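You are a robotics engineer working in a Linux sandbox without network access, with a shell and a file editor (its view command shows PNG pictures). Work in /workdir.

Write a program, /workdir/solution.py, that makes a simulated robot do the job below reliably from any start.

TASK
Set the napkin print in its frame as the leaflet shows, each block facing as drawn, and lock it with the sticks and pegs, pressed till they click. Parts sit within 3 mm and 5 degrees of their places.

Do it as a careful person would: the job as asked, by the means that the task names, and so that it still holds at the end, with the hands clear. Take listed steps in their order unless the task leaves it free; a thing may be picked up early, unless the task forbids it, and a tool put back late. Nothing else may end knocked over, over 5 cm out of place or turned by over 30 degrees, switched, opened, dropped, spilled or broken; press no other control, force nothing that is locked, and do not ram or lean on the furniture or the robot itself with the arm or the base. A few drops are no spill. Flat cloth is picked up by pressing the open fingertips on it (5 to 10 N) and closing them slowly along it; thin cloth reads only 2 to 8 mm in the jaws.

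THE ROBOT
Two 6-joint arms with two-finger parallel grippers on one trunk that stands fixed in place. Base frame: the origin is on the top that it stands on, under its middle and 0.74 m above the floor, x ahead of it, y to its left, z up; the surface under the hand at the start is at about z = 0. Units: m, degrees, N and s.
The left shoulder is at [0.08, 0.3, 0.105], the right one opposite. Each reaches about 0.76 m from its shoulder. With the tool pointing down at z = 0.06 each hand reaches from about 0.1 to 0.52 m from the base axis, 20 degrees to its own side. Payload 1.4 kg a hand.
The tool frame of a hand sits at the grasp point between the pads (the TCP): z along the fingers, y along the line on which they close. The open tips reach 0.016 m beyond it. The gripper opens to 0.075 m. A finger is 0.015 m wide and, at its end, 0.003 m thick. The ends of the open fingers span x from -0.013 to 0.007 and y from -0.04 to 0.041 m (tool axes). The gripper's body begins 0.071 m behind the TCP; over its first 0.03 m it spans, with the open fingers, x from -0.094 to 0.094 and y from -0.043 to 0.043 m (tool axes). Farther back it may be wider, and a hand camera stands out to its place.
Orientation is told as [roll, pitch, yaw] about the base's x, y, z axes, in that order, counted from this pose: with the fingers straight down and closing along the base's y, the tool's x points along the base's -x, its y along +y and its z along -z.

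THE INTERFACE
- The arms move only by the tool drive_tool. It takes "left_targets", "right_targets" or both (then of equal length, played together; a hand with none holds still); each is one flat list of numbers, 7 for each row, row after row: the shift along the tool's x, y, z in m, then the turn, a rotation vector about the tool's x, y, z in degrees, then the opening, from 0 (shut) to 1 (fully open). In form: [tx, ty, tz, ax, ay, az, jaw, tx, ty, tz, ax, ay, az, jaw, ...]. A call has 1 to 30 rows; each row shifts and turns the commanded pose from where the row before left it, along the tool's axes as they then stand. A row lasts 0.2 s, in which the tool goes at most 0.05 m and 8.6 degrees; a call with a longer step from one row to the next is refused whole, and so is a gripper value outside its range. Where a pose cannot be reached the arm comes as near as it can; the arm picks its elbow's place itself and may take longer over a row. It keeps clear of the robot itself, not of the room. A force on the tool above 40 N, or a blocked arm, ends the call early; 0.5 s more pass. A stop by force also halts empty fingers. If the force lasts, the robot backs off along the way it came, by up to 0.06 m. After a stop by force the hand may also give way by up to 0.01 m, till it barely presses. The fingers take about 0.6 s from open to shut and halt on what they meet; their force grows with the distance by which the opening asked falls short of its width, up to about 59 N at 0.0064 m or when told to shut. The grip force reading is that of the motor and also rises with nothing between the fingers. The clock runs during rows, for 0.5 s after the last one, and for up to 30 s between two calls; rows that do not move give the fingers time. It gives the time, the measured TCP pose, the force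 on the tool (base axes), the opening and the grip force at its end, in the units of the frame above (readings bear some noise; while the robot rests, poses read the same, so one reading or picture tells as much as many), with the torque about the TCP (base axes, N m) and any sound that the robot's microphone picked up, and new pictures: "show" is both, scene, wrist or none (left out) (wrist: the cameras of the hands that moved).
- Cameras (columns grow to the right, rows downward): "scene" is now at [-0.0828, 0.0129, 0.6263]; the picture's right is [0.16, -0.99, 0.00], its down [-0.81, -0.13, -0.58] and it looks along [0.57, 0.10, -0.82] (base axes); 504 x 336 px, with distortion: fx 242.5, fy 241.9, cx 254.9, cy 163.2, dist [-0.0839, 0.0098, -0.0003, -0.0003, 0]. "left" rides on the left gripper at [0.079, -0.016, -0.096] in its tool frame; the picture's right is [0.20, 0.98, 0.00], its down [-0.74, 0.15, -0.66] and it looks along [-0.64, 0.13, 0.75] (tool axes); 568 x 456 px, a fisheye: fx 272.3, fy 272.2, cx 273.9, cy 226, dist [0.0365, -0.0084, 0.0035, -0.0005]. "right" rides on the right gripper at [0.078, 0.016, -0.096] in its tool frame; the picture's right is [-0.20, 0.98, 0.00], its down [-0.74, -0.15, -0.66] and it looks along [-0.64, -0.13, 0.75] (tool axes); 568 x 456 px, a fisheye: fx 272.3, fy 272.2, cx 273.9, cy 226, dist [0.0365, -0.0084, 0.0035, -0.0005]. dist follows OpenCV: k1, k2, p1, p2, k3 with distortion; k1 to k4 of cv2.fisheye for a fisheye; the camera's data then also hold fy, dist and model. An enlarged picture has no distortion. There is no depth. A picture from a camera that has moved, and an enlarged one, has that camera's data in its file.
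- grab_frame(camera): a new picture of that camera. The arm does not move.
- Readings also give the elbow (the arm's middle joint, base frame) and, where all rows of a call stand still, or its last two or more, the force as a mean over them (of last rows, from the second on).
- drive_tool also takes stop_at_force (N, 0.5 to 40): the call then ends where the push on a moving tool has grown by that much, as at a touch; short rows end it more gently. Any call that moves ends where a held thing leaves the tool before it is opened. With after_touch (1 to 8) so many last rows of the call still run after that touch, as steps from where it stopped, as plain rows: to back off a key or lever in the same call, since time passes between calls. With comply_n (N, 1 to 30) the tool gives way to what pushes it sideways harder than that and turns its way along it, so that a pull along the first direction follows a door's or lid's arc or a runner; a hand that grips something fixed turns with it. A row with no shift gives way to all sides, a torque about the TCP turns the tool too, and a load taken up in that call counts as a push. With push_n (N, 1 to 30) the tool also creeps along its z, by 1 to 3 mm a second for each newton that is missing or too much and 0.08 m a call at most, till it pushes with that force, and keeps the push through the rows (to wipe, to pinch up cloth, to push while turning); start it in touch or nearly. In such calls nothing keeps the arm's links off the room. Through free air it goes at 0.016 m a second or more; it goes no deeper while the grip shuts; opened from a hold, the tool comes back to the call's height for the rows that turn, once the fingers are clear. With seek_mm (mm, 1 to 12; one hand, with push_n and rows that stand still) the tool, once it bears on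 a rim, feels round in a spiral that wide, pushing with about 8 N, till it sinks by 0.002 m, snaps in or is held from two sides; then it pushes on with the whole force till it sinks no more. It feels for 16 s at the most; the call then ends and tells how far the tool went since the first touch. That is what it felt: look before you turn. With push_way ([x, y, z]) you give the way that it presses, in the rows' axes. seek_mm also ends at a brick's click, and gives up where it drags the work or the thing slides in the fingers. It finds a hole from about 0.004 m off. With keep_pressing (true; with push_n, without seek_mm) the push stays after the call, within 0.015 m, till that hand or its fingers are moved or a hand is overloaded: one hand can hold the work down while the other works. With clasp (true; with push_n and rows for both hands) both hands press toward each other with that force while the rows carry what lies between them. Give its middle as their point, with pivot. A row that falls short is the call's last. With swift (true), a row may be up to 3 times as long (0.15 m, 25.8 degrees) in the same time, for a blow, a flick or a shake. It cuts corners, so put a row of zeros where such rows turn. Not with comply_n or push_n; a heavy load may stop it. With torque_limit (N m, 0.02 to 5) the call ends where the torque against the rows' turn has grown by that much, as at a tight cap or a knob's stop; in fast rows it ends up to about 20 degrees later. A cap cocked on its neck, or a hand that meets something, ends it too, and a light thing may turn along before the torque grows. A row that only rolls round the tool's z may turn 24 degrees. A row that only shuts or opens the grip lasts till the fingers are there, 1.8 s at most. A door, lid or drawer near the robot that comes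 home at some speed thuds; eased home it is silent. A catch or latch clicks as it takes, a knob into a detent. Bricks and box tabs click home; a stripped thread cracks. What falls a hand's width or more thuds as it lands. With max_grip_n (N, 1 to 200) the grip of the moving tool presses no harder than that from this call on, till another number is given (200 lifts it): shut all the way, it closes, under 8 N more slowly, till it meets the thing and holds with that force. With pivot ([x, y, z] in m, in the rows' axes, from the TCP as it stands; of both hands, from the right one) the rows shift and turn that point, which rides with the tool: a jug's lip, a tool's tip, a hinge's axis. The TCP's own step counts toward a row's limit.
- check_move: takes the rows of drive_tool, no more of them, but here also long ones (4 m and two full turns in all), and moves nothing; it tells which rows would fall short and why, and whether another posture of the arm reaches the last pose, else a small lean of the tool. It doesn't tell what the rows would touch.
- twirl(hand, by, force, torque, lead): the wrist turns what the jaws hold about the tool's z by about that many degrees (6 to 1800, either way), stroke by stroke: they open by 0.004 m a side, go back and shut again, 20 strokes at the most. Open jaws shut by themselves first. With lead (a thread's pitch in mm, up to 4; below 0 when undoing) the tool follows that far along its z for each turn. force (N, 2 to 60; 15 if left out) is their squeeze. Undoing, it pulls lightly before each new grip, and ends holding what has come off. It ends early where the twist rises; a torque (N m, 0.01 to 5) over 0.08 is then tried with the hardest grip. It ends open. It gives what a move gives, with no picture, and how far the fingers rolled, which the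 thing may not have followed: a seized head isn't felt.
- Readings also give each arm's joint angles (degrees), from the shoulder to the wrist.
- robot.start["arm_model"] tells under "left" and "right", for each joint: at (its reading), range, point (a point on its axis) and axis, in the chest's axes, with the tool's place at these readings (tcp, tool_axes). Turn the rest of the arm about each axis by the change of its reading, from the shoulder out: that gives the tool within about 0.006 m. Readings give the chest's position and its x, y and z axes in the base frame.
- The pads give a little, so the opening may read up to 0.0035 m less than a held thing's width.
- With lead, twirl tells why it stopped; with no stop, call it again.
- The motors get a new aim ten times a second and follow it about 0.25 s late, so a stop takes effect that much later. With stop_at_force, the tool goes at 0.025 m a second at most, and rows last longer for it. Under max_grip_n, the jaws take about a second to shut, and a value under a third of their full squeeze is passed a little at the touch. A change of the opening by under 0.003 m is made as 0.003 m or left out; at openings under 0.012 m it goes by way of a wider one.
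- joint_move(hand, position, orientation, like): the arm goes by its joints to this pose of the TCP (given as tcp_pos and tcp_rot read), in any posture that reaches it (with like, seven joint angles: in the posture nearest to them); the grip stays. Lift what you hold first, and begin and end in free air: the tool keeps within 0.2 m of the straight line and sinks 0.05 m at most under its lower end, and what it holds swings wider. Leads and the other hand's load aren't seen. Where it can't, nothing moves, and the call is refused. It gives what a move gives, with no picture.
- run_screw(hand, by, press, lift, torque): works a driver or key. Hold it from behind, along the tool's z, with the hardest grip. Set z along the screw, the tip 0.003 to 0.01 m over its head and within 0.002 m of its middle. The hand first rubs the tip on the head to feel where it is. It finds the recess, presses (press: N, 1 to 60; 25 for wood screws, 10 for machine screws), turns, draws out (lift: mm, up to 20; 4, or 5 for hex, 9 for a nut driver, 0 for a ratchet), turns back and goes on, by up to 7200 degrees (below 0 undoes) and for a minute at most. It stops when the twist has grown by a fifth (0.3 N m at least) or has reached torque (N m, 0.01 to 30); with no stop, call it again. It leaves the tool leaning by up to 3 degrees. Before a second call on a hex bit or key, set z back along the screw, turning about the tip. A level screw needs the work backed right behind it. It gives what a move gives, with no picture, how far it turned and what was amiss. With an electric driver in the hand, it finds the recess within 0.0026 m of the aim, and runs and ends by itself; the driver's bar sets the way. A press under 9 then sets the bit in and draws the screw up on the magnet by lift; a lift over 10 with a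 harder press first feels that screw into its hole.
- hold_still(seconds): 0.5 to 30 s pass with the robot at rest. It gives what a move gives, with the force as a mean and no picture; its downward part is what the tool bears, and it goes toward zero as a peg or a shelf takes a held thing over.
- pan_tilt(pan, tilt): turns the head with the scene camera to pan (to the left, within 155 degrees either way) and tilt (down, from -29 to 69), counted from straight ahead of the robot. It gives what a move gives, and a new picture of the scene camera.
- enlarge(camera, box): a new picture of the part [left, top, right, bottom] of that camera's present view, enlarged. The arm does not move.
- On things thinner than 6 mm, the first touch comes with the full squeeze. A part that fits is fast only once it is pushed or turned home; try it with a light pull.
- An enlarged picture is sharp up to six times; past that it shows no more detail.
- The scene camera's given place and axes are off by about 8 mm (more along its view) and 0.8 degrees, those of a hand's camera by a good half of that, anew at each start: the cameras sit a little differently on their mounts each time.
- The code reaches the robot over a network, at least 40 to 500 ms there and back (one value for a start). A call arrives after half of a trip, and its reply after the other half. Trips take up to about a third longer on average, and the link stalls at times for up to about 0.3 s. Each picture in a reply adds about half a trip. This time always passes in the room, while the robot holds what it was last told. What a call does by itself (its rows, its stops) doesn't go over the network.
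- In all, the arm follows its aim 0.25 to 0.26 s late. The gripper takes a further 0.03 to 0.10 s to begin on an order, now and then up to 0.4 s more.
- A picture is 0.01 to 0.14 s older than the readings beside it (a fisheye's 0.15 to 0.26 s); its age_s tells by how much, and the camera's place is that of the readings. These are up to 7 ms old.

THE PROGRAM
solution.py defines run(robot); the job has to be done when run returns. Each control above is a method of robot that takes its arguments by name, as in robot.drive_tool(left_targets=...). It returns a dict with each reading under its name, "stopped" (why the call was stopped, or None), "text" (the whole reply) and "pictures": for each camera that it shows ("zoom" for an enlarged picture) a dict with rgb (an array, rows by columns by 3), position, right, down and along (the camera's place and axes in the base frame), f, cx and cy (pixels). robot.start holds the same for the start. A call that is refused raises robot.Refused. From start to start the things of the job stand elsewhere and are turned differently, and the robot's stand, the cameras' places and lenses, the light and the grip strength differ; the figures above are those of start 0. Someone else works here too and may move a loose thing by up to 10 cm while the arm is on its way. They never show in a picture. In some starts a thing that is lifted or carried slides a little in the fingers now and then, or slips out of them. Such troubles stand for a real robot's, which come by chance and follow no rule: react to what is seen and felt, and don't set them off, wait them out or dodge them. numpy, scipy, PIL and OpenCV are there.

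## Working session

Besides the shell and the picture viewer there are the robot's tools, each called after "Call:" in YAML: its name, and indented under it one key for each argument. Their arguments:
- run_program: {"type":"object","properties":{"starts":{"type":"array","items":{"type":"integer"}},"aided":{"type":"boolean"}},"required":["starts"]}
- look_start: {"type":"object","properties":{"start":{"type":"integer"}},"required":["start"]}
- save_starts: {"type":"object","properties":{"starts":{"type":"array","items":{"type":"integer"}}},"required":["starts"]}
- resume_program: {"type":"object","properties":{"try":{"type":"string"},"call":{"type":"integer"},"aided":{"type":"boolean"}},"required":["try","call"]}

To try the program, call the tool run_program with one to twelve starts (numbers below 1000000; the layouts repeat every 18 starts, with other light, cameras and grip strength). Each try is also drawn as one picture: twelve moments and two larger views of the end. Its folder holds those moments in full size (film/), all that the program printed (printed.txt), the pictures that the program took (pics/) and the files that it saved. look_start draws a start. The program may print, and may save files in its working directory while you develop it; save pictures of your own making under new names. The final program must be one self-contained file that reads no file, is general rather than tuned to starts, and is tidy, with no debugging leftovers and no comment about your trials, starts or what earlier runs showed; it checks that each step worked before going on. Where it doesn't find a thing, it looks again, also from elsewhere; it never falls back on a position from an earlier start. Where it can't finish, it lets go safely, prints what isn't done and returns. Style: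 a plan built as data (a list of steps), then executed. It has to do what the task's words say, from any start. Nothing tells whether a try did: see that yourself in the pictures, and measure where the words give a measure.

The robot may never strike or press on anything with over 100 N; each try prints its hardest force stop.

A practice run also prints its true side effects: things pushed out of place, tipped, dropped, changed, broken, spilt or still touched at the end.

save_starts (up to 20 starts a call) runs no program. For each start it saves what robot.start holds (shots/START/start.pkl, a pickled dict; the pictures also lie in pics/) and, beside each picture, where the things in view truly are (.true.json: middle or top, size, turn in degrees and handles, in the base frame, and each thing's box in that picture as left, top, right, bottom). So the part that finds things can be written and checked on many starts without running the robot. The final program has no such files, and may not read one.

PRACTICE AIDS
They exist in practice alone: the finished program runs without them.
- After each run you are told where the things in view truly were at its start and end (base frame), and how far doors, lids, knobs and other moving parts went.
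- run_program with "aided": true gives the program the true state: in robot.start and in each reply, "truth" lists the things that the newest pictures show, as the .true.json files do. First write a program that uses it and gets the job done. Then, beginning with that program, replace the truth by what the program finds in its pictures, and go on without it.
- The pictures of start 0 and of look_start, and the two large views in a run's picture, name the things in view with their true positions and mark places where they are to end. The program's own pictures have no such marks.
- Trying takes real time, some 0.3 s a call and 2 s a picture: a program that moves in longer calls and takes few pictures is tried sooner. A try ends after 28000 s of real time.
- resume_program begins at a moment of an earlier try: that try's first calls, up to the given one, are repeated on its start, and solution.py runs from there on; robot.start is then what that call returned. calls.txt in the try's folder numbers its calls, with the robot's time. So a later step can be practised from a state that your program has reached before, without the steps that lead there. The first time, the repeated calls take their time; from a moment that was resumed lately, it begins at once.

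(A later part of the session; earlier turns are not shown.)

```bash
cd /workdir; cat dev/k_world.py dev/k_find.py
```

```text
SEEN = 0.52


@dataclass(eq=False)
class Part:
    """A block, stick or peg; `step` is set once it is in the frame.

    `variants` holds the turns that leave a block's outline as it is, each with the evidence that its ink lies so.
    """
    kind: str
    pose: np.ndarray
    step: "Step" = None
    variants: list = None
    looks: int = 0
    pushes: int = 0
    locked: bool = False

    @property
    def shape(self):
        return SHAPES[self.kind]

    @property
    def ink_known(self):
        return all(R[2, 2] > 0.5 or score < -8 for R, score in self.variants or ())

    def solids(self):
        return [solid.moved(self.pose) for solid in self.shape.solids]


@dataclass
class Glance:
    """A picture with the true pose of its camera."""
    view: View
    camera: np.ndarray
    hand: Hand = None
    match: float = 0.0
    blinds: list = ()


class World:
    """What is known of the board and the things on it."""

    def __init__(self, board):
        self.board, self.frame = board, board @ FRAME_ON_BOARD
        self.parts, self.robot, self.leaflet, self.head = [], ROBOT_STAND, None, None
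        self.tops = [box((-300, -900, -30), (900, 900, 0))] + [solid.moved(T) for shape, T in self.landmarks() for solid in shape.solids]

    def landmarks(self):
        return [(BOARD, self.board), (FRAME, self.frame)]

    def furniture(self):
        return [self.leaflet, DRESS_FORM.moved(self.board)]

    def obstacles(self, but=None):
        return self.tops + self.robot + self.furniture() + self.part_solids(but)

    def part_solids(self, but=None):
        return [solid for part in self.parts if part is not but for solid in part.solids()]

    def part_for(self, step):
        return next((part for part in self.parts if part.step is step), None)

    def missing(self):
        return collections.Counter(step.kind for step in PLAN) - collections.Counter(part.kind for part in self.parts)

    def within_bounds(self, points):
        """Whether points of the table's plane lie where a part may be."""
        x, y, _ = np.moveaxis(carry(inv(self.board), points), -1, 0)
        result = (points[..., 0] > 50) & (np.abs(y) < BOARD_HALF[1] + 160) & (x < BOARD_HALF[0] + np.where(y > 235, 30, 110))
        for solid in [*self.robot, self.leaflet]:
            result[result] = solid.distance(points[result] + Z) > 0
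        return result

    def dropped(self, part, T, way):
        """T moved along a downward direction to the lowest place at which the part is not sunk into anything."""
        shifts = np.outer(np.arange(30, -36, -0.75), way / -way[2])
        room = clearance(carry(T, part.shape.skin) + shifts[:, None], self.tops + self.part_solids(part), 1.0)
        T = shifted(T, shifts[np.argmax(room > -1.5)])
        return shifted(T, 1.2 * way / way[2])

    def in_frame(self, point):
        return bool(np.all(np.abs(carry(inv(self.frame), point)[:2]) < FRAME_INNER))

    def ground(self, point):
        """The height of the top under a point."""
        on_board = carry(inv(self.board), point)[:2]
        if self.in_frame(point):
            return BOARD_TOP + FLOOR
        if np.all((on_board > RACK_LOW[:2]) & (on_board < RACK_HIGH[:2])):
            return RACK_HIGH[2]
        return BOARD_TOP if np.all(np.abs(on_board) < BOARD_HALF) else 0.0

    def rested(self, kind, T):
        """The nearest pose in which a part lies plainly on the top under it."""
        if kind == "peg":
            return pose((*T[:2, 3], self.ground(T[:3, 3])), turn(heading(T[:3, 2]) * Z)) @ PEG_LYING
        face = nearest_axis(T[2, :3])
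        height = self.ground(T[:3, 3]) + abs(SHAPES[kind].half @ face)
        return pose((*T[:2, 3], height), turn(swing(T[:3, :3] @ face, Z)) @ T[:3, :3])

    def screens(self, glance, but=(), landmarks=True):
        """The solids, in a camera's axes, that may hide something from it."""
        hand, back = glance.hand, inv(glance.camera)
        if hand and hand.held:
            hand.held.pose = glance.camera @ inv(hand.mount) @ hand.grip
        result = [(solid.moved(back), 0.5) for part in self.parts if part not in but for solid in part.solids()]
        if landmarks:
            result += [(solid.moved(back @ T), -0.5) for shape, T in self.landmarks() for solid in shape.solids]
        if hand:
            result += [(solid.moved(inv(hand.mount)), 0.8) for solid in finger_solids(round(hand.width))]
        return result + [(solid.moved(back), 0.8) for solid in glance.blinds]

    def glance(self, hand):
        """Takes a picture with a hand's camera and corrects the arm by the board and the frame in it."""
        glance = Glance(hand.picture(), hand.tool @ hand.mount, hand)
        view, tool, screens = glance.view, hand.tool, self.screens(glance, landmarks=False)
        origin = pose(tool[:3, 3])
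        group = Group([(shape, inv(origin) @ T) for shape, T in self.landmarks()])
        expected = inv(glance.camera) @ origin
        axes = np.kron(np.eye(2), glance.camera[:3, :3])
        doubt = hand.calibration.doubt(hand.joints)
        prior = axes.T @ inv(doubt) @ axes
        found = fit(view, group, expected, prior, screens, (8, 4, 3))
        if found.match < 0.55 or np.trace(doubt[:3, :3]) > 25:
            start = slide_to_edges(view, group, expected, screens, 51)
            found = max(found, fit(view, group, start, prior, screens, (12, 8, 5, 3), expected), key=lambda s: s.match)
        if found.match > 0.45:
            seen = origin @ inv(found.pose) @ inv(hand.mount)
            hand.calibration.learn(hand.joints, seen, axes @ found.information @ axes.T)
            glance.camera, glance.match = hand.tool @ hand.mount, found.match
        return glance

    def locate(self, glance, part, T, millimetres, degrees, reaches=(10, 5, 3), axes=np.eye(3), anchor=None):
        """Fits a part in a picture, starting from the pose T, which may be off by so much along and about `axes`."""
        back = inv(glance.camera)
        found = fit(glance.view, part.shape, back @ T, spread(millimetres, degrees, back[:3, :3] @ axes),
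                    self.screens(glance, [part]), reaches, None if anchor is None else back @ anchor)
        found.pose = glance.camera @ found.pose
        return found

    def levelled(self, glance, part, found):
        """A sighting, or in its stead one of the part lying plainly on a top where that is as likely."""
        found.pose = tidied(part.kind, found.pose)
        flat = self.rested(part.kind, found.pose)
        even = len({self.ground(corner) for corner in carry(flat, part.shape.corners * 1.1)}) == 1
        if angle(flat[2, :3], found.pose[2, :3]) < 12:
            flat = self.dropped(part, pose(found.pose[:3, 3], flat), found.pose[:3, 3] - glance.camera[:3, 3])
            if abs(self.rested(part.kind, flat)[2, 3] - flat[2, 3]) < 1.5:
                resting = self.locate(glance, part, self.rested(part.kind, flat), (4, 4, 0.3), (0.2, 0.2, 6), (4, 3))
                if resting.match > found.match - (0.15 if even else 0.05):
                    return Sighting(tidied(part.kind, resting.pose), max(resting.match, found.match), resting.count)
        if even and part.kind != "peg":
            found.match -= 0.1
        return found

    def size_up(self, glance, part, T):
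        """Fits a part of which only a rough pose is known, and sets it on what lies under it."""
        sight = T[:3, 3] - glance.camera[:3, 3]
        found = self.locate(glance, part, self.dropped(part, T, sight), (8, 8, 2), 8, (6, 4, 3))
        found = self.locate(glance, part, self.dropped(part, tidied(part.kind, found.pose), sight), (8, 8, 0.5), 8, (3,))
        return self.levelled(glance, part, found)

    def still_there(self, glance, part):
        """Whether a part shows where it was; one that is in the frame is followed if it has been shifted a little."""
        def sighting(shift):
            return self.locate(glance, part, shifted(part.pose, shift), (2, 2, 0.5), (1, 1, 3), (4, 3))

        found = sighting(0 * X)
        if found.match > 0.62 and max(apart(found.pose, part.pose)) < 4:
            return True
        if part.step is None:
            return False
        if part.kind == "peg":
            head = glance.view.pixels(carry(inv(glance.camera) @ part.pose, part.shape.paint[part.shape.paint[:, 2] > 10]))
            return part.locked or glance.view.sample(head, np.float32(Search(glance).colours(self.board)["gold"])).mean() > 0.4
        shifts = [self.frame[:3, :2] @ (x, y) for x, y in itertools.product((-12, -8, -4, 0, 4), repeat=2)]
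        best = max(map(sighting, shifts), key=lambda other: other.match)
        if best.match > max(0.6, found.match + 0.1):
            part.pose, part.pushes = best.pose, 0
        return best.match > 0.45

    def examine(self, glance, part):
        """Looks for a part at and around its last known pose; returns how well it was seen."""
        found = self.levelled(glance, part, self.locate(glance, part, part.pose, (3, 3, 1.5), (3, 3, 5)))
        if found.match < 0.72:
            search = Search(glance)
            rows, columns = np.indices(glance.view.valid.shape)
            near = np.linalg.norm(search.at_height(np.dstack([columns, rows]), part.pose[2, 3]) - part.pose[:3, 3], axis=-1) < 16
            lift = (self.ground(part.pose[:3, 3]) - BOARD_TOP) * Z
            for T in search.peaks(part.shape, [[shifted(T, lift) for T in poses] for poses in lying_poses(part.kind)], near, 6):
                other = self.size_up(glance, part, T)
                if other.evidence > found.evidence + 4 and other.match > found.match + 0.04:
                    found, part.variants = other, None
        if found.match > SEEN:
            part.pose = found.pose
            self.orient(glance, part)
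        return found.match

    def orient(self, glance, part):
        """Weighs anew on which face of a block the ink is, and how it is turned there."""
        if not isinstance(part.shape, Block):
            return
        half = part.shape.half
        variants = part.variants or [(R, 0) for R in Rotation.create_group("O").as_matrix() if np.allclose(np.abs(R) @ half, half, atol=1)]
        sightings = [self.locate(glance, part, part.pose @ pose(axes=R), (1, 1, 0.3), 1, (3,)) for R, _ in variants]
        scores = np.array([max(score, -16) + found.evidence for (_, score), found in zip(variants, sightings)])
        leanings = [2 * (np.trace(R) > 2) - 5 * (found.pose[2, 2] < -0.7) for (R, _), found in zip(variants, sightings)]
        best = np.argmax(scores + leanings)
        if np.trace(variants[best][0]) < 2:
            part.pose = sightings[best].pose
        part.variants = [(variants[best][0].T @ R, score - scores[best]) for (R, _), score in zip(variants, scores)]


def face_up(face):
    return turn(180 * X if face[2] < -0.9 else swing(face, Z))


def tidied(kind, T):
    """Of the poses in which a part looks the same, the one by which it is known."""
    if kind == "peg":
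        return pose(T[:3, 3], turn(heading(T[:3, 2]) * Z) @ turn(angle(T[:3, 2], Z) * Y))
    if "stick" in kind and T[2, 2] < -0.7:
        return T @ pose(axes=turn(180 * X))
    return T


def find_fingers(hand):
    """Measures where a hand's camera sits, from its open fingers in its picture."""
    nominal, outline = inv(hand.mount), finger_outline(round(hand.width))
    whole = hand.picture()
    start = pose(slide_to_edges(whole, outline, nominal, reach=18, spins=(0,))[:3, 3], nominal)
    middle = whole.pixels(carry(nominal, (0, 0, -4)))
    found = fit(hand.picture([*middle - 105, *middle + 105]), outline, start, spread(4, 0.4), (), (12, 8, 5, 3), nominal)
    return Sighting(inv(found.pose), found.match)


def mosaic(tiles):
    """Joins enlarged pictures taken from one camera pose into a single view."""
    views = [View(tile) for tile in tiles]
    focal = np.mean([view.focal for view in views])
    corners = np.vstack([(np.array([(0, 0), view.size]) - view.centre) * focal / view.focal for view in views])
    centre, size = -corners.min(0), np.ptp(corners, axis=0).astype(int)
    total, weights = np.zeros((*size[::-1], 3), np.float32), np.full(size[::-1], 1e-6, np.float32)
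    for view in views:
        scale = focal / view.focal
        warp = np.column_stack([np.diag(scale), centre - scale * view.centre])
        weight = np.outer(*[np.minimum(np.arange(count), np.arange(count)[::-1]).clip(0, 12) for count in view.size[::-1]])
        weight = cv2.warpAffine(weight.astype(np.float32), warp, size)
        total += cv2.warpAffine(view.rgb, warp, size, flags=cv2.INTER_CUBIC, borderMode=cv2.BORDER_REPLICATE) * weight[..., None]
        weights += weight
    joined = View({**tiles[0], "rgb": (total / weights[..., None]).astype(np.uint8), "f": focal, "fy": focal,
                   "cx": centre[0] + 0.5, "cy": centre[1] + 0.5})
    joined.valid = cv2.erode((weights > 1).astype(np.uint8), np.ones((7, 7)))
    return joined


class Search:
    """Looks all over a picture for shapes that lie on the tops."""

    WAYS = 16

    def __init__(self, glance):
        self.view, self.camera = glance.view, glance.camera
        self.window = 24 if self.view.lens == "fisheye" else 48
        self.gradients = self.slopes(self.view.log)
        self.any_edge = np.maximum(*(self.responses(self.gradients, unit(contrast)) for contrast in (BRIGHTER, (1, 0, -1))))
        self.any_edge = np.maximum(self.any_edge, np.roll(self.any_edge, self.WAYS // 2, 0))
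        self.floor = self.at_height(np.stack(np.indices(self.view.valid.shape)[::-1], -1), 0)

    def at_height(self, pixels, height):
        """The points at a height that show at given pixels."""
        rays = self.view.rays(pixels) @ self.camera[:3, :3].T
        return self.camera[:3, 3] + rays * ((height - self.camera[2, 3]) / np.minimum(rays[..., 2:], -0.05))

    def slopes(self, image):
        smooth = cv2.GaussianBlur(image, (0, 0), 1.1)
        return [cv2.Sobel(smooth, cv2.CV_32F, *way) / 8 * self.view.valid[..., None] for way in ((1, 0), (0, 1))]

    def responses(self, gradients, contrast):
        """How much like an edge with this contrast each pixel is, for each way across it."""
        right, down = (np.pad(gradient @ np.float32(contrast), self.window) for gradient in gradients)
        ways = [(math.cos(a), math.sin(a)) for a in np.arange(self.WAYS) * 2 * math.pi / self.WAYS]
        return np.array([np.clip((c * right + s * down - 0.5 * np.abs(c * down - s * right) - 0.004) * 5000, 0, 255).astype(np.uint8)
                         for c, s in ways])

    def windows(self, where):
        """The top left corners of squares that together cover the marked pixels."""
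        left, size = where.copy(), self.window
        while left.any():
            row, column = np.unravel_index(left.argmax(), left.shape)
            start = max(column - size + 1, 0)
            column = start + left[row:row + size, start:column + 1].any(0).argmax()
            left[row:row + size, column:column + size] = False
            yield row, column

    def score_map(self, shape, T, layers):
        """How well a shape at T, in the camera's axes, lies on edges when it is slid over a window."""
        rows = facing_edges(shape, T)
        total, rows = rows[:, WEIGHT].sum(), rows[::1 + len(rows) // 120]
        at, _, normal = project_edges(self.view, rows, T)
        way = np.rint(np.arctan2(normal[:, 1], normal[:, 0]) / 2 / math.pi * self.WAYS).astype(int) % self.WAYS
        x, y = np.clip(np.rint(at).astype(int) + self.window // 2, 0, self.view.size + self.window).T
        shares = np.float32(rows[:, WEIGHT] / rows[:, WEIGHT].sum() / 255)
        return (np.tensordot(shares, layers[rows[:, CONTRAST].any(1).astype(int), way, y, x], 1) - 0.2) * math.sqrt(total)

    def peaks(self, shape, groups, where, count):
        """Likely poses of a shape: those of each group that fit best when slid over the pixels in `where`."""
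        if not where.any():
            return []
        contrasts, size, back = shape.edges(500 * X)[:, CONTRAST], self.window, inv(self.camera)
        gradients = self.slopes(shape.image(self.view, np.linalg.norm(self.floor[where].mean(0) - self.camera[:3, 3])))
        layers = np.array([self.any_edge, self.responses(gradients, contrasts[np.abs(contrasts).sum(1).argmax()])])
        layers, found = np.lib.stride_tricks.sliding_window_view(layers, (size, size), (2, 3)), []
        for (row, column), poses in itertools.product(self.windows(where), groups):
            place, inside = self.at_height((column + size // 2, row + size // 2), poses[0][2, 3]), where[row:row + size, column:column + size]
            maps = np.array([self.score_map(shape, back @ pose(place, T), layers) for T in poses])[:, :len(inside), :inside.shape[1]]
            scores = maps.max(0) * inside
            for y, x in np.argwhere((scores == cv2.dilate(scores, np.ones((15, 15)))) & (scores > 0)):
                T = poses[maps[:, y, x].argmax()]
                found.append((scores[y, x], pose(self.at_height((column + x, row + y), T[2, 3]), T)))
        kept = []
        for _, T in sorted(found, key=lambda peak: -peak[0]):
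            if len(kept) < count and sum(np.linalg.norm(T[:2, 3] - other[:2, 3]) < 15 for other in kept) < 4:
                kept.append(T)
        return kept

    def colours(self, board):
        """Which pixels have which colour, judged against the felt."""
        felt = np.all(np.abs(carry(inv(board), self.floor)[..., :2]) < BOARD_HALF, -1) & (self.view.valid > 0)
        red, green, blue = np.moveaxis(self.view.log - np.median(self.view.log[felt], 0), -1, 0)
        warm, yellow = red - green, green - blue
        return {"red": warm > 0.46, "blue": yellow < -0.2, "green": (warm < -0.12) & (yellow > 0.15),
                "gold": ~grown(~grown(yellow > 0.58, 3), 3),
                "brown": (np.abs(warm - 0.33) < 0.12) & (green < -0.15) & (np.abs(yellow - 0.3) < 0.17),
                "wood": (np.abs(warm - 0.18) < 0.12) & (np.abs(yellow - 0.33) < 0.2) & (green > -0.7)}

    def cornered(self):
        """The pixels around which edges run in more than one way."""
        xx, xy, yy = (cv2.GaussianBlur((a * b).sum(-1), (0, 0), 6) for a, b in itertools.combinations_with_replacement(self.gradients, 2))
        return xx + yy - np.hypot(xx - yy, 2 * xy) > 2e-4

    def covered_by(self, solids):
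        mask = np.zeros_like(self.view.valid)
        for solid in solids:
            cv2.fillConvexPoly(mask, cv2.convexHull(np.int32(self.view.pixels(carry(inv(self.camera), solid.corners)))), 1)
        return mask > 0


def find_board(view):
    """The board's pose in a scene camera's axes, or None."""
    search, back = Search(Glance(view, view.pose)), inv(view.pose)
    where = np.all(np.abs(search.floor[..., :2] - (290, 0)) < (110, 220), -1)
    both, prior = Group([(BOARD, inv(FRAME_ON_BOARD)), (FRAME, np.eye(4))]), spread((50, 50, 15), (1, 1, 3), back[:3, :3])
    best = Sighting(None, 0.5)
    groups = [[pose((BOARD_TOP + off) * Z, turn(yaw * Z)) for yaw in range(-14, 15, 2)] for off in (-28, -14, 0, 14, 28)]
    for T in search.peaks(FRAME, groups, where, 3):
        start = fit(view, FRAME, back @ T, prior, (), (6, 3)).pose
        best = max(best, *(fit(view, both, start, prior, (), (reach, 5, 3)) for reach in (5, 8, 12)), key=lambda found: found.match)
    return None if best.pose is None else best.pose @ inv(FRAME_ON_BOARD)


def board_on_table(camera, seen):
    """The pose of the board as a camera has seen it, with the camera's own errors taken out: it lies level on the table."""
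    board = camera @ seen
    board = turned(board, swing(board[:3, 2], Z), camera[:3, 3])
    return shifted(board, -board[2, 3] / camera[2, 2] * camera[:3, 2])


def find_leaflet(world, search):
    """The room that the leaflet takes up behind the board."""
    where = np.all(np.abs(carry(inv(world.board), search.floor)[..., :2] - (210, -30)) < (70, 110), -1)
    poses = [pose(axes=turn(yaw * Z)) for yaw in np.arange(-20, 20, 0.8)]
    return LEAFLET.solids[0].moved((search.peaks(LEAFLET, [poses], where, 1) or [world.board @ pose(170 * X)])[0])


@functools.cache
def lying_poses(kind):
    """The ways in which a part may lie about at the felt's height, in groups that differ only in their heading."""
    shape = SHAPES[kind]
    yaws = turn(np.outer(np.arange(0, 360, min(10, 200 / shape.half[0])), Z))
    if kind == "peg":
        return [[pose(17 * Z, R) for R in yaws @ turn(lean * Y)] for lean in (64, 80, 100)] + [[pose(32 * Z, R) for R in (np.eye(3), DOWN)]]
    if "stick" in kind:
        sloping = [[pose(15 * Z, R) for R in yaws @ turn(800 / shape.half[0] / 1.7 * Y) @ face_up(face)] for face in (Z, Y)]
        return sloping + [[pose((BOARD_TOP + shape.half @ face) * Z, R) for R in yaws[:len(yaws) // 2 + 1] @ face_up(face)] for face in (Z, Y)]
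    faces = [face for face in (Z, Y, -Y, X, -X, -Z) if abs(shape.half @ face) < 30]
    groups = [[pose((BOARD_TOP + abs(shape.half @ face)) * Z, R) for R in yaws @ face_up(face)] for face in faces]
    return groups + [[turned(T, 27 * axis) for T in groups[0]] for axis in (X, -X, Y, -Y) if kind == "corner"]


def find_parts(world, glance, search):
    """Adds to the world those of its missing parts that a picture shows: first by their colours, then by bare wood."""
    colours, view = search.colours(world.board), glance.view
    free = world.within_bounds(search.floor) & (view.valid > 0) & ~search.covered_by(world.part_solids())

    def painted(part, bare):
        points, colour = (part.shape.skin * 0.7, "wood") if bare else (part.shape.paint, part.shape.colour)
        return view.sample(view.pixels(carry(inv(glance.camera) @ part.pose, points)), np.float32(colours[colour] & free)).mean()

    for bare in (False, True):
        candidates = []
        for kind, count in world.missing().items():
            shape, groups = SHAPES[kind], lying_poses(kind)
            if not bare:
                where = grown(~grown(~colours[shape.colour], 1) & free, 16 if isinstance(shape, Block) else 3)
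            elif isinstance(shape, Block):
                groups = [poses for poses in groups if poses[0][2, 2] < -0.9 or shape.half[1] > 20 and poses[0][2, 1] > 0.9]
                where = colours["wood"] & search.cornered() & ~search.covered_by(world.tops[2:3])
            else:
                continue
            for T in search.peaks(shape, groups, where & free, 6 + 6 * count):
                part = Part(kind, T)
                found = world.size_up(glance, part, T)
                part.pose = found.pose
                if found.match > SEEN:
                    candidates.append((found.evidence, part))
        for _, part in sorted(candidates, key=lambda candidate: -candidate[0]):
            if part.kind in world.missing() and painted(part, bare) > 0.42:
                world.parts.append(part)
                world.orient(glance, part)
                free &= ~grown(search.covered_by(part.solids()), 2)
```

```bash
cd /workdir; cat dev/k_plan.py dev/k_steps.py dev/k_run.py dev/x1.py
```

```text
def room_for(tools, openings, solids):
    points = np.array([gripper_points(round(opening)) for opening in openings])
    return clearance(points @ tools[:, :3, :3].transpose(0, 2, 1) + tools[:, None, :3, 3], solids)


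def reach_cost(world, hand, tools, rise=18):
    """What it costs a hand to take these poses, coming from above; infinite where it cannot."""
    stack = np.array([tools, tools])
    stack[1, ..., 2, 3] += rise
    joints = hand.calibration.joints_for(stack, hand.linkage.at)
    margin = hand.linkage.margin(joints).min(0)
    cost = 0.5 * (np.degrees(np.arccos(np.clip(-tools[:, 2, 2], -1, 1))) / 30) ** 2 + 0.04 * np.maximum(12 - margin, 0)
    body = carry(tools, BODY_CORNERS)[..., :2]
    for axis, room in ((hand.linkage.base[:2], 100), (0, 70)):
        cost += 0.05 * np.maximum(room - np.linalg.norm(body - axis, axis=-1).min(1), 0)
    for posture, extra in hand.shunned:
        cost[np.abs(joints[0] - posture).max(1) < 12] += extra
    wrists = tools[:, :3, :3] @ hand.linkage.wrist + tools[:, :3, 3]
    housings = wrists + 41 * unit((wrists - hand.linkage.base) * [1, 1, 0])
    room = np.min([solid.distance(housings) for solid in world.furniture()], 0)
    return np.where((margin > 3) & (room > 70), cost, np.inf)


@functools.cache
def grasps_of(kind):
    """The ways to hold a part: tool poses in its axes, the widths between the pads, and what each costs."""
    shape, found = SHAPES[kind], []
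    if kind == "peg":
        holds = [(turn(roll * Z) @ Y, Z, z * Z, width, cost + abs(roll) / 80) for roll in (0, -25, 25) for z, width, cost in ((16, 20.6, 0), (1, 11.8, 0.6))]
        depths = [(4, 0), (1.5, 0.4)]
    else:
        middles = [(0, 0)] + [(way * (shape.half[0] - 13), 1) for way in (1, -1) if shape.half[0] > 30]
        holds = [(face, np.roll(face, 1), x * X, 2 * shape.half @ face, cost) for face in (X, Y, Z) if shape.half @ face < 30
                 for x, cost in middles if x * face[0] == 0]
        depths = [(4.5, 0), (2, 0.1), (0, 0.2), (-2, 0.5)]
    for (face, first, middle, width, cost), sign, lean in itertools.product(holds, (1, -1), range(0, 360, 15)):
        approach = turn(face * lean) @ first
        axes = np.column_stack([np.cross(sign * face, approach), sign * face, approach])
        for depth, shallow in depths:
            grasp = pose(middle + (depth - TIP) * approach, axes)
            if clearance(carry(grasp, gripper_points(round(width + 2)))[None], shape.solids)[0] > 0:
                found.append((grasp, width, cost + shallow))
    return [np.array(column) for column in zip(*found)]


@dataclass
class Drop:
    """Where a part is let go, and where it then rests; `rest` is None at the part's final place."""
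    release: np.ndarray
    rest: int = None
    cost: float = 0.0


@dataclass
class Hop:
    """One carry of a part by one hand."""
    hand: Hand
    grasp: np.ndarray
    width: float
    release: np.ndarray
    rest: np.ndarray
    cost: float


class Route:
    """Finds the cheapest chain of carries that brings a part to its place, by way of free spots on the board."""

    CARRY, PICK_GAP, RELEASE_GAP = 2.0, 11.0, 4.0

    def __init__(self, world, hands, part, goals):
        self.world, self.hands, self.part = world, hands, part
        self.grasps, self.widths, self.costs = grasps_of(part.kind)
        self.solids = world.obstacles(but=part)
        self.rests, self.drops = [part.pose], list(goals)

    def first_hop(self):
        hop = self.search()
        if hop is None or hop.cost > 2 * self.CARRY + 1:
            self.add_stages()
            hop = self.search()
        return hop

    def add_stages(self):
        shape, present = self.part.shape, self.part.pose[2, :3]
        others = [solid for solid in self.solids if solid.corners[:, 2].max() > BOARD_TOP + 1]
        outline = np.linspace(shape.corners, shape.corners * [-1, 1, 1], 9).reshape(-1, 3)
        for lying, tilts in resting_ways(self.part.kind, present):
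            spots = self.edge_spots() if tilts and shape.half[0] > 30 else self.free_spots(others)
            rests = [self.world.board @ pose((x, y, BOARD_TOP), turn(yaw * Z)) @ lying for x, y, yaw in spots]
            for rest, room in zip(rests, clearance(carry(np.array(rests), outline), others)):
                if room >= 12:
                    self.rests.append(rest)
                    for tilt in [0 * X] + tilts:
                        release = rest @ pose(axes=turn(tilt))
                        release = shifted(release, (BOARD_TOP - carry(release, shape.corners)[:, 2].min()) * Z)
                        self.drops.append(Drop(release, len(self.rests) - 1, np.linalg.norm(tilt) / 50))

    def free_spots(self, others):
        """Places on the felt, well apart and near the middle between the arms, each with many headings."""
        grid = np.array(list(itertools.product(range(-105, 106, 15), range(-360, 361, 15), [BOARD_TOP + 5])))
        at, reach = carry(self.world.board, grid), min(self.part.shape.half[0], 15)
        room = clearance(at[:, None], others, 70.0) - reach
        spots = []
        for index in np.argsort(np.abs(at[:, 1]) + 0.5 * np.abs(at[:, 0] - 260) - 2 * room):
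            if room[index] > 20 and all(math.dist(grid[index], spot) > 65 for spot in spots):
                spots.append(grid[index])
        return [(x, y, yaw) for x, y, _ in spots[:9] for yaw in range(0, 360, 30)]

    def edge_spots(self):
        """Places where a long part's end juts out over the board's edge, so that a finger fits under it."""
        x, y = BOARD_HALF + 29 - self.part.shape.half[0]
        return ([(-x, along, yaw) for along in range(-360, 361, 30) for yaw in (0, 180)]
                + [(along, side * y, yaw) for along in range(-120, 121, 30) for side in (1, -1) for yaw in (90, -90)])

    def rough_costs(self, poses):
        """For each hand, grasp and pose of the part: the cost as far as the reach and the table decide it."""
        tools = np.array(poses) @ self.grasps[:, None]
        result = np.full((len(self.hands), *tools.shape[:2]), np.inf)
        fair = tools[..., 2, 2] < -0.25
        fair[fair] = carry(tools[fair], BODY_CORNERS)[..., 2].min(1) > 1
        for costs, hand in zip(result, self.hands):
            costs[fair] = reach_cost(self.world, hand, tools[fair])
        return result

    def refine(self, costs, place, gap):
        """Adds to the costs of holding the part at one pose what the lack of room there costs.

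        A peg at its hole also has to stay in the scene camera's sight.
        """
        open_to = np.flatnonzero(np.isfinite(costs).any(0))
        tools = place @ self.grasps[open_to]
        room = room_for(tools, self.widths[open_to] + gap, self.solids)
        costs[:, open_to] += np.where(room > 0.9, 0.15 * np.maximum(3.5 - room, 0), np.inf)
        if self.part.kind == "peg" and place[2, 2] > 0.99:
            line = carry(place, -16 * Z) + np.outer(np.arange(10, 300, 8), unit((self.world.head - place)[:3, 3]))
            costs[:, open_to] += 2.5 * (clearance(carry(inv(tools), line), finger_solids(20) + HAND_BODY) < 2)

    def search(self):
        take, leave = self.rough_costs(self.rests), self.rough_costs([drop.release for drop in self.drops])
        take += self.costs[:, None] + self.CARRY
        leads_to = np.array([-1 if drop.rest is None else drop.rest for drop in self.drops])
        extra, refined = np.array([drop.cost for drop in self.drops]), set()
        while True:
            to_go, choices = np.full(len(self.rests), np.inf), []
            for _ in range(3):
                after = leave + (extra + np.append(to_go, 0)[leads_to])
                total = (take + after.min(-1)[..., None]).reshape(-1, len(self.rests))
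                to_go = total.min(0)
                choices.insert(0, (total.argmin(0), after.argmin(-1).ravel()))
            if not np.isfinite(to_go[0]):
                return None
            rest, hops, known = 0, [], len(refined)
            for holds, drops in choices:
                drop = drops[holds[rest]]
                hops.append((*divmod(holds[rest], len(self.grasps)), self.drops[drop]))
                for key, costs, place, gap in ((("take", rest), take[..., rest], self.rests[rest], self.PICK_GAP),
                                               (("leave", drop), leave[..., drop], self.drops[drop].release, self.RELEASE_GAP)):
                    if key not in refined and np.isfinite(costs).any():
                        refined.add(key)
                        self.refine(costs, place, gap)
                if (rest := leads_to[drop]) < 0:
                    break
            if len(refined) == known:
                hand, grasp, drop = hops[0]
                return Hop(self.hands[hand], self.grasps[grasp], self.widths[grasp], drop.release,
                           None if drop.rest is None else self.rests[drop.rest], to_go[0])


def resting_ways(kind, up):
    """How a part may be laid down on the way: its poses on a top, each with the tilts from which it falls into it."""
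    if kind == "peg":
        return [(PEG_LYING, [])]
    half, top = SHAPES[kind].half, nearest_axis(up)
    ways = [(top, [])]
    if top[2] < 1:
        tilts = [way * 20 * axis for way in (1, -1) for axis in ((X,) if half[0] > 30 else (X, Y))]
        ways += [(face, tilts) for face in ([Z, -Z] if "stick" in kind else [Z] if top[2] == 0 else [Y, -Y])]
    return [(pose(abs(half @ face) * Z, face_up(face)), tilts) for face, tilts in ways]


@dataclass(frozen=True)
class Step:
    """One part's place in the frame's axes."""
    name: str
    kind: str
    x: float
    y: float
    yaw: float = 0.0

    @property
    def pose(self):
        height = 16.5 if self.kind == "peg" else SHAPES[self.kind].half[2]
        return pose((self.x, self.y, FLOOR + height), turn(self.yaw * Z))

    def likenesses(self):
        """The turns of the part that make no difference."""
        return [np.eye(3), *turn(180 * np.eye(3))] if "stick" in self.kind else [np.eye(3)]


# The leaflet, row by row from the far side; the print is packed into the frame's far left corner.
PLAN = [
    Step("far left corner", "corner", 49.5, 73.5, -90),
    Step("far border", "long border", 49.5, 13.5, -90),
    Step("far right corner", "corner", 49.5, -46.5, 180),
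    Step("left border", "short border", 13.5, 73.5, 0),
    Step("flower", "flower", 13.5, 13.5, -90),
    Step("right border", "short border", 13.5, -46.5, 180),
    Step("near left corner", "corner", -22.5, 73.5, 0),
    Step("near border", "long border", -22.5, 13.5, 90),
    Step("near right corner", "corner", -22.5, -46.5, 90),
    Step("short stick", "short stick", 13.5, -63.5, 0),
    Step("long stick", "long stick", -39.5, 0, 90),
    Step("near peg", "peg", *HOLES[0, :2]),
    Step("right peg", "peg", *HOLES[1, :2]),
]


def run(robot):
    job = Job(robot)
    try:
        job.prepare()
        job.work(PLAN)
    except (Defeat, Trouble, robot.Refused) as reason:
        print(f"Stopping, as {reason}.")
    for _ in range(3):
        with contextlib.suppress(Trouble, robot.Refused):
            job.recover()
            break
    left = [step.name for step in PLAN if job.world is None or not job.is_done(step)]
    print(f"Not done: {', '.join(left)}." if left else "The print is set and locked.")


import pickle, time, traceback, os
np.set_printoptions(suppress=True,precision=1,linewidth=170)
NP=[0];LOG=open('log.txt','w');CALLS=[0]
def say(*a): print(*a,file=LOG,flush=True)
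def show(W,g,name=''):
    k=2 if g.view.size[0]<700 else 1;im=cv2.resize(g.view.rgb,None,fx=k,fy=k,interpolation=cv2.INTER_CUBIC);back=inv(g.camera)
    items=[(s,T,(0,255,0),W.screens(g,landmarks=False)) for s,T in W.landmarks()]+[(p.shape,p.pose,(0,255,255),W.screens(g,[p])) for p in W.parts]
    for shape,T,col,sc in items:
        rows,_=visible_edges(g.view,shape,back@T,sc)
        for u in g.view.pixels(carry(back@T,rows[:,POINT])): cv2.circle(im,tuple(np.rint(((u+.5)*k-.5)*16).astype(int)),12,col,-1,cv2.LINE_AA,4)
    NP[0]+=1;cv2.imwrite(f'v{NP[0]:03d}.jpg',im[...,::-1]);return f'v{NP[0]:03d}'
def snap(J):
    r=J.robot;J.robot=None
    for h in J.hands: h.robot=None;h.reply={k:v for k,v in h.reply.items() if k!='pictures'}
    def flat(o):
        if isinstance(o,Part): return ('Part',{**o.__dict__,'step':PLAN.index(o.step) if o.step else None})
        return o
    W=J.world
    d=dict(head=W.head,scene={k:v for k,v in J.scene.__dict__.items() if k not in ('rgb','log','valid')},board=W.board,robot=[s.corners for s in W.robot],leaflet=W.leaflet.corners,parts=[flat(p) for p in W.parts],busy=J.hands.index(J.busy) if J.busy else None,
      hands=[dict(state=h.calibration.state,cover=h.calibration.cover,mount=h.mount,joints=h.joints,wanted=h.wanted,lead=h.lead,aim=h.aim,jaw=h.jaw,width=h.width,shunned=h.shunned) for h in J.hands],link=LINK[0])
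    pickle.dump(d,open(f's{CALLS[0]:04d}.pkl','wb'));J.robot=r
    for h in J.hands: h.robot=r
LINK=[None]
LIMIT=760
class Enough(BaseException): pass
class Spy:
    def __init__(s,r): s.r=r;s.start=r.start;s.Refused=r.Refused;s.keys=set(r.start);LINK[0]={k:v for k,v in r.start.items()}
    def __getattr__(s,n):
        def f(**k):
            x=getattr(s.r,n)(**k);CALLS[0]+=1
            for key in set(x)-s.keys:
                if not any(w in key for w in ('mean','joints allow','would fall short',' times; ','taken','every row','stopped in row','stops so far')): say('      NEW',CALLS[0],key,str(x[key])[:150])
            if x['stopped']: say('      STOP',CALLS[0],x['stopped'])
            if CALLS[0]>=LIMIT: raise Enough
            return x
        return f
def wrapf(owner,name,after):
    f=getattr(owner,name) if not isinstance(owner,dict) else owner[name]
    def g(*a,**k):
        pre=after(None,*a,**{n:v for n,v in k.items() if n in ('tremble',)}) 
        try: r=f(*a,**k)
        except BaseException as e: say('   !!',name,repr(e));raise
        if pre: pre(r)
        return r
    setattr(owner,name,g) if not isinstance(owner,dict) else owner.__setitem__(name,g)
def _gl(_,W,h):
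    t=h.tool
    def p(g): W.last=g;say('      glance',h.side[0],CALLS[0],round(g.match,2),difference(h.tool,t))
    return p
def _ex(_,W,g,p):
    T=p.pose;return lambda m:say('    examine',p.kind,round(m,2),difference(p.pose,T),'' if p.ink_known else 'ink?',show(W,g))
def _cg(_,J,h):
    T=h.grip;return lambda m:say('    grip',round(m,2),difference(h.grip,T),'w',round(h.width,1),show(J.world,J.world.last))
def _pick(_,J,p,hop):
    T=p.pose@hop.grasp;say('  pick',p.kind,hop.hand.side,'cost',round(hop.cost,1),'at',p.pose[:3,3],'lean',round(angle(T[:3,2],-Z)),round(angle((hop.release@hop.grasp)[:3,2],-Z)),'tip',carry(T,TIP*Z)[2].round(1),'to',(inv(J.world.frame)@hop.release)[:3,3],'final' if hop.rest is None else 'stage')
def _cp(_,J,h,p,step): return lambda r:say('    misfit',step.name,J.misfit(p,step))
def _fetch(_,J,step): snap(J);say('FETCH',step.name,'call',CALLS[0],'t',max(h.reply['time'] for h in J.hands),'cpu',round(time.process_time()))
def _push(_,J,p,*a): snap(J);say('PUSH',p.step.name,a,'call',CALLS[0])
def _fp(_,W,g,s): return lambda r:say('SURVEY',CALLS[0],'missing',dict(W.missing()),'placed',sum(p.step is not None for p in W.parts),show(W,g))
def _bear(_,h,f,post=None,**k):
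    post=h.wanted if post is None else post
    return lambda r:say('      bear',f,'tip off',carry(h.tool,TIP*Z)-carry(h.calibration.tool(post),TIP*Z),'force',h.force,h.heard,(inv(JOB[0].world.frame)@h.tool@h.grip)[:3,3] if h.held else '',h.tool[2,3].round(1))
def _ff(_,h): return lambda r:say('  fingers',round(r.match,2))
def _mv(_,h,*P,**k):
    return lambda r:(say('      moved',difference(h.tool,P[-1])) if h.held and h.held.kind in('peg','long stick') and h.tool[2,3]<80 else None)
def _pl(_,h,P,tremble=False):
    P=list(P);w=P[-1] if P else h.wanted
    return lambda r:(say('        tremble',CALLS[0],np.array2string(h.joints-w,precision=2),difference(h.tool,h.calibration.tool(w))[:3],'q',w.round()) if tremble and VERBOSE else None)
VERBOSE=False
def _st(h,T,*a,f=Hand.settle,**k):
    try: f(h,T,*a,**k)
    except Trouble: say('   settle off',CALLS[0],difference(h.tool,T),'q',h.joints,'want',h.posture(T),h.reply['text'][:300].replace('\n',' '));raise
Hand.settle=_st
def _gt(_,h,T): return lambda r:None if r else say('  barred',h.side,T[:3,3],h.posture(T).round())
def _ho(_,h,T): return lambda r:say('      height over',round(r,1),(h.tool@h.grip-T)[:2,3])
def _sh(_,h): return lambda r:h.held and say('      shaken',h.tool[2,3].round(1),(inv(JOB[0].world.frame)@h.tool@h.grip)[:3,3])
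JOB=[None]
def _cu(_,J,h): return lambda g:setattr(J.world,'last',g)
def _sp(_,J,h,*a):
    T=h.tool@h.grip
    def p(m): h.held.pose=h.tool@h.grip;say('    sight',round(m,2),round(J.world.last.match,2),difference(h.held.pose,T),show(J.world,J.world.last))
    return p
for o,n,a in ((Arms,'close_up',_cu),(Job,'sight_peg',_sp),(Hand,'height_over',_ho),(Hand,'gets_to',_gt),(Hand,'play',_pl),(World,'glance',_gl),(World,'examine',_ex),(Job,'check_grip',_cg),(Job,'pick',_pick),(Job,'check_place',_cp),(Job,'fetch',_fetch),(Job,'push',_push),(Job,'press',_push),(globals(),'find_parts',_fp),(Hand,'bear',_bear),(globals(),'find_fingers',_ff),(Hand,'shun',lambda _,h,T,c:None)): wrapf(o,n,a)
_run=run;RESUME='/workdir/runs/025_start183/s0629.pkl'
def restore(J):
    d=pickle.load(open(RESUME,'rb'));CALLS[0]=int(RESUME[-8:-4]);W=J.world=World(d['board']);W.robot=[Solid(c) for c in d['robot']];W.leaflet=Solid(d['leaflet'])
    W.parts=[Part(**{**p,'step':None if p['step'] is None else PLAN[p['step']]}) for _,p in d['parts']];J.busy=None if d['busy'] is None else J.hands[d['busy']]
    W.head,J.scene=d.get('head'),d.get('scene') and View.__new__(View)
    if J.scene: J.scene.__dict__.update(d['scene'])
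    else: J.pending=True
    for h,x in zip(J.hands,d['hands']):
        h.calibration.state,h.calibration.cover=x.pop('state'),x.pop('cover');h.__dict__.update(x)
def _w(J,plan,f=Job.work):
    JOB[0]=J
    if RESUME and int(RESUME[14:17])<28: J.park();[h.anchor() for h in J.hands]
    f(J,plan)
Job.work=_w
def run(robot):
    r=Spy(robot)
    if RESUME: r.start=LINK[0]=pickle.load(open(RESUME,'rb'))['link'];Job.prepare=restore
    try: _run(r)
    except Enough: pass
    except Exception: say(traceback.format_exc());raise
    print('calls',CALLS[0],'cpu',round(time.process_time()))
```

```bash
cd /workdir; sed -n 1,260p dev/k_job.py
```

```text
class Arms:
    """Gets the two arms about, one at a time, and looks with them and with the head."""

    OVERHEAD = 55.0

    def __init__(self, robot):
        self.robot, self.world, self.busy, self.scene = robot, None, None, None
        self.hands = [Hand(robot, "left"), Hand(robot, "right")]

    def outline(self, hand):
        points = gripper_points(round(hand.jaw if hand.held is None else hand.width))
        return points if hand.held is None else np.vstack([points, carry(hand.grip, hand.held.shape.skin[::3])])

    def raised(self, hand, T, height):
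        return shifted(T, max(0, height - carry(T, self.outline(hand))[:, 2].min()) * Z)

    def claim(self, hand, *poses):
        """Gets the other arm out of a hand's way, and tells whether that hand can then work at the given poses."""
        if self.busy is not hand:
            self.park()
        return all(map(hand.gets_to, poses))

    def travel(self, hand, T, tremble=False):
        self.claim(hand)
        self.busy = hand
        self.fly(hand, T, tremble)

    def fly(self, hand, T, tremble=False):
        """Up, over everything that lies about, and down again."""
        obstacles, ways = self.world.obstacles(but=hand.held), []
        for tucked, height in itertools.product((False, True), (self.OVERHEAD, self.OVERHEAD + 30)):
            up = hand.way(hand.goal, self.raised(hand, hand.goal, height), 14)
            over = self.raised(hand, T, height)
            down = [hand.posture(over)] + hand.way(over, T, 14)
            stops = [up[-1], *[hand.tucked(end) for end in (up[-1], down[0]) if tucked], down[0]]
            across = [joints for a, b in zip(stops, stops[1:]) for joints in hand.swing_to(a, b)]
            tools = np.array([hand.calibration.tool(joints) for joints in across])
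            ways.append((clearance(carry(tools, self.outline(hand)), obstacles).min(), up + across + down))
            if ways[-1][0] > 10:
                break
        hand.play(max(ways, key=lambda way: way[0])[1], tremble)

    @staticmethod
    def parking(hand):
        outward = turn(math.copysign(100, hand.linkage.base[1]) * Z)
        return pose(hand.linkage.base + outward @ (320, 0, 130), outward @ DOWN)

    def park(self):
        if self.busy:
            self.fly(self.busy, self.parking(self.busy))
        self.busy = None

    def clear_view(self):
        """Parks both arms before anything is known of the room: they are drawn in first, and only then swung out."""
        for hand in self.hands:
            parked = hand.posture(self.parking(hand))
            stops = [hand.wanted, hand.tucked(hand.wanted), hand.tucked(parked), parked]
            hand.play([joints for a, b in zip(stops, stops[1:]) for joints in hand.swing_to(a, b)])
            hand.anchor()

    def choose(self, tools, costs, opening, room, purpose):
        """Of some tool poses, the cheapest that a hand can reach with so much room around it; and that hand."""
        tools = np.array(tools)
        free = room_for(tools, [opening] * len(tools), self.world.obstacles()) > room
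        while True:
            totals = [np.where(free, costs + reach_cost(self.world, hand, tools), np.inf) + 0.4 * (hand is not self.busy) for hand in self.hands]
            which, best = np.unravel_index(np.argmin(totals), np.shape(totals))
            if not np.isfinite(totals[which][best]):
                raise Trouble(f"no hand can get there to {purpose}")
            if self.claim(self.hands[which], tools[best]):
                return self.hands[which], tools[best]

    def overview(self, pan):
        """One sharp view of the table, joined from enlarged pictures of the scene camera."""
        whole = self.scene = View(self.robot.pan_tilt(pan=pan, tilt=58)["pictures"]["scene"])
        tile = np.array([128, 85])
        table = whole.pixels(carry(inv(whole.pose), [(x, y, 0) for x in (50, 590) for y in (-620, 0, 620)]))
        low, high = np.maximum(table.min(0), 6), np.minimum(table.max(0), whole.size - 6)
        starts = [np.linspace(a, b - size, math.ceil((b - a - 6) / (size - 6))).round() for a, b, size in zip(low, high, tile)]
        boxes = [[int(v) for v in (*corner, *(corner + tile))] for corner in itertools.product(*starts)]
        return mosaic([self.robot.enlarge(camera="scene", box=box)["pictures"]["zoom"] for box in boxes])

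    def survey(self, pan=0):
        """Parks the arms and brings what is known of the table up to date."""
        self.park()
        for aside in (0, 15, -15):
            view = self.overview(pan + aside)
            if (seen := find_board(view)) is not None:
                break
        else:
            raise Trouble("the board with the frame is not to be seen")
        world = self.world = self.world or World(board_on_table(view.pose, seen))
        world.head = world.board @ inv(seen)
        glance = Glance(view, world.head)
        search = Search(glance)
        if world.leaflet is None:
            world.leaflet = find_leaflet(world, search)
        world.parts = [part for part in world.parts if world.still_there(glance, part)]
        find_parts(world, glance, search)

    def close_up(self, hand):
        """The scene camera's sharpest glance at the frame, with a hand in front of it."""
        world = self.world
        expected = inv(world.head) @ world.frame
        middle = self.scene.pixels(carry(expected, -15 * X))
        view = View(self.robot.enlarge(camera="scene", box=[round(v) for v in (*middle - (42, 28), *middle + (42, 28))])["pictures"]["zoom"])
        glance = Glance(view, world.head, blinds=hand.fingers())
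        found = fit(view, FRAME, expected, spread(2, 0.1), world.screens(glance, landmarks=False), (5, 3))
        glance.camera, glance.match = world.frame @ inv(found.pose), found.match
        return glance

    def calibrate(self, hand):
        """Learns where a hand's camera sits and how the arm errs, from its fingers and from views of the frame."""
        base, side, sightings = hand.linkage.base, np.sign(hand.linkage.base[1]), []
        for bearing, radius in ((-70, 190), (0, 200), (45, 260)):
            axes = turn(side * bearing * Z)
            self.travel(hand, pose(base + axes @ (radius, 0, 85), turn(-side * 30 * Z) @ axes @ DOWN))
            sightings.append(find_fingers(hand))
            if sightings[-1].match > 0.75:
                break
        hand.mount = max(sightings, key=lambda found: found.match).pose
        toward = self.world.frame[:3, 3] * [1, 1, 0] - base
        axes, reach = turn(heading(toward) * Z), min(np.linalg.norm(toward), 380)
        views = (((-30, 0, 110), 0, 10, 0), ((0, 0, 80), 80, 0, 0), ((0, 0, 80), -80, 0, 0), ((-60, 0, 80), 0, 35, 0),
                 ((-20, 50, 85), 0, 0, 30), ((-20, -50, 85), 20, 0, -30))
        good = 0
        for at, yaw, pitch, roll in views * 2:
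            self.travel(hand, pose(base + axes @ (at + reach * X), axes @ turn(yaw * Z) @ turn(-pitch * Y) @ turn(roll * X) @ DOWN))
            good += self.world.glance(hand).match > 0
            if good == len(views):
                return
        raise Trouble(f"the {hand.side} hand's camera does not find the frame")

    def prepare(self):
        self.clear_view()
        self.survey()
        for hand in self.hands:
            self.calibrate(hand)
        shifts = [hand.calibration.base() for hand in self.hands]
        self.world.robot = [solid.moved(T) for solid, T in zip(ROBOT_STAND, [np.mean(shifts, 0), *shifts])]

    def look_at(self, point, facing):
        """A hand camera's glance at a point, from as near to the direction `facing` as the arms allow."""
        ways = [turn(yaw * Z) @ turn(lean * Y) @ DOWN for yaw in range(0, 360, 20) for lean in (-30, -15, 0, 15, 30)]
        tools = [pose(point, R) @ pose((back, 0, -75)) for R in ways for back in (0, 50)]
        squarely = unit(carry(np.array(tools), [self.hands[0].mount[:3, 3]])[:, 0] - point) @ facing
        hand, tool = self.choose(tools, np.where(squarely > 0.3, -4 * squarely, np.inf), WIDE_OPEN, 10, "look")
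        hand.jaw = WIDE_OPEN
        self.travel(hand, tool)
        return self.world.glance(hand)

    def look_for(self, kind):
        """Searches the table anew, with the head and then with the hands, until a loose part of a kind turns up."""
        def found():
            return any(part.kind == kind and part.step is None for part in self.world.parts)

        for pan in (0, 20, -20):
            self.survey(pan)
            if found():
                return
        for y, x in itertools.product(range(-480, 481, 120), (150, 0, -170)):
            with contextlib.suppress(Trouble):
                glance = self.look_at(carry(self.world.board, (x, y, 20)), Z)
                find_parts(self.world, glance, Search(glance))
            if found():
                return
        raise Defeat(f"no {kind} is to be found")


class Job(Arms):
    """The skills, from carrying one part to setting the whole print."""

    GRIP = 55

    # Taking and leaving.

    def pick(self, part, hop):
        """Takes a part as planned; returns False if it turns out to lie otherwise than thought."""
        hand, planned = hop.hand, part.pose
        hand.jaw = WIDE_OPEN
        self.travel(hand, part.pose @ hop.grasp @ pose(-50 * Z))
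        for opening, back in ((hop.width + 24, 22), (hop.width + Route.PICK_GAP, 0)):
            if self.world.examine(self.world.glance(hand), part) < SEEN:
                raise Trouble(f"the {part.kind} is not where it was")
            distance, rotation = apart(part.pose, planned)
            if distance > 6 or rotation > 8:
                return False
            hand.jaw = min(opening, WIDE_OPEN)
            hand.settle(part.pose @ hop.grasp @ pose(-back * Z))
        hand.open(0, max_grip_n=self.GRIP)
        if not hop.width - 4.5 < hand.width < hop.width + 2:
            raise Trouble(f"the grip on the {part.kind} reads {hand.width:.1f} mm")
        expected = inv(hop.grasp)
        hand.held, hand.taken_at = part, part.pose
        hand.grip = pose((inv(hand.tool) @ part.pose)[:3, 3] * [1, 0, 1] + expected[1, 3] * Y, expected)
        return True

    def check_grip(self, hand):
        """Looks at the frame and at the part in the fingers, and corrects both the arm and the grip by that."""
        glance, part = self.world.glance(hand), hand.held
        tool = glance.camera @ inv(hand.mount)

        def sighting(shift=0 * X, spin=0):
            start = tool @ turned(shifted(hand.grip, shift), spin * Y, TIP * Z)
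            return self.world.locate(glance, part, start, (2.5, 0.4, 2.5), (0.8, 4, 0.8), axes=tool[:3, :3])

        found = sighting()
        if found.match < 0.68:
            slides = itertools.product((0 * X, 6 * X, -6 * X, 5 * Z, -5 * Z), (0, -10, 10))
            other = max((sighting(*slide) for slide in slides), key=lambda other: other.match)
            found = other if other.match > found.match + 0.12 else found
        if found.match < 0.45:
            raise Trouble(f"the {part.kind} has slipped")
        hand.grip, part.pose = inv(tool) @ found.pose, found.pose
        return found.match

    def let_go(self, hand, rest, gap, away):
        hand.held.pose, hand.held = rest, None
        hand.open(hand.width + 1 + Route.RELEASE_GAP)
        if gap > Route.RELEASE_GAP:
            hand.open(hand.width + gap - Route.RELEASE_GAP)
        hand.move(shifted(hand.goal, away), step=8)

    def put_down(self, hand, release, rest):
        part = hand.held
        self.travel(hand, shifted(release, 20 * Z) @ inv(hand.grip))
        self.check_grip(hand)
        hand.settle(shifted(release, 1 * Z) @ inv(hand.grip))
        hand.move(shifted(release, -1.5 * Z) @ inv(hand.grip), step=2)
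        self.let_go(hand, rest, 14, -45 * hand.goal[:3, 2])
        if self.world.examine(self.world.glance(hand), part) < SEEN:
            raise Trouble(f"the {part.kind} does not lie where it was put")

    def recover(self):
        """Puts back what is still held, frees the fingers, and looks over the table."""
        if hand := self.busy:
            hand.play(hand.swing_to(hand.wanted, hand.joints, 8))
            if hand.held and hand.width > 5:
                with contextlib.suppress(Trouble):
                    self.fly(hand, shifted(hand.taken_at, Z) @ inv(hand.grip))
                hand.held.pose = hand.tool @ hand.grip
            hand.held = None
            if hand.jaw == 0 and hand.width > 3:
                hand.open(hand.width + 6)
            self.park()
            hand.anchor()
        if self.world:
            self.survey()

    # Setting parts in the frame.

    def packed(self, step):
        """A part's place as the parts already set allow it."""
        T, half = step.pose, np.abs(step.pose[:3, :3]) @ SHAPES[step.kind].half
        for part in self.world.parts:
            if part.step not in (None, step) and part.kind != "peg":
                due, now = (carry(P, part.shape.corners) for P in (part.step.pose, inv(self.world.frame) @ part.pose))
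                beyond = due.min(0) - step.pose[:3, 3] - half
```

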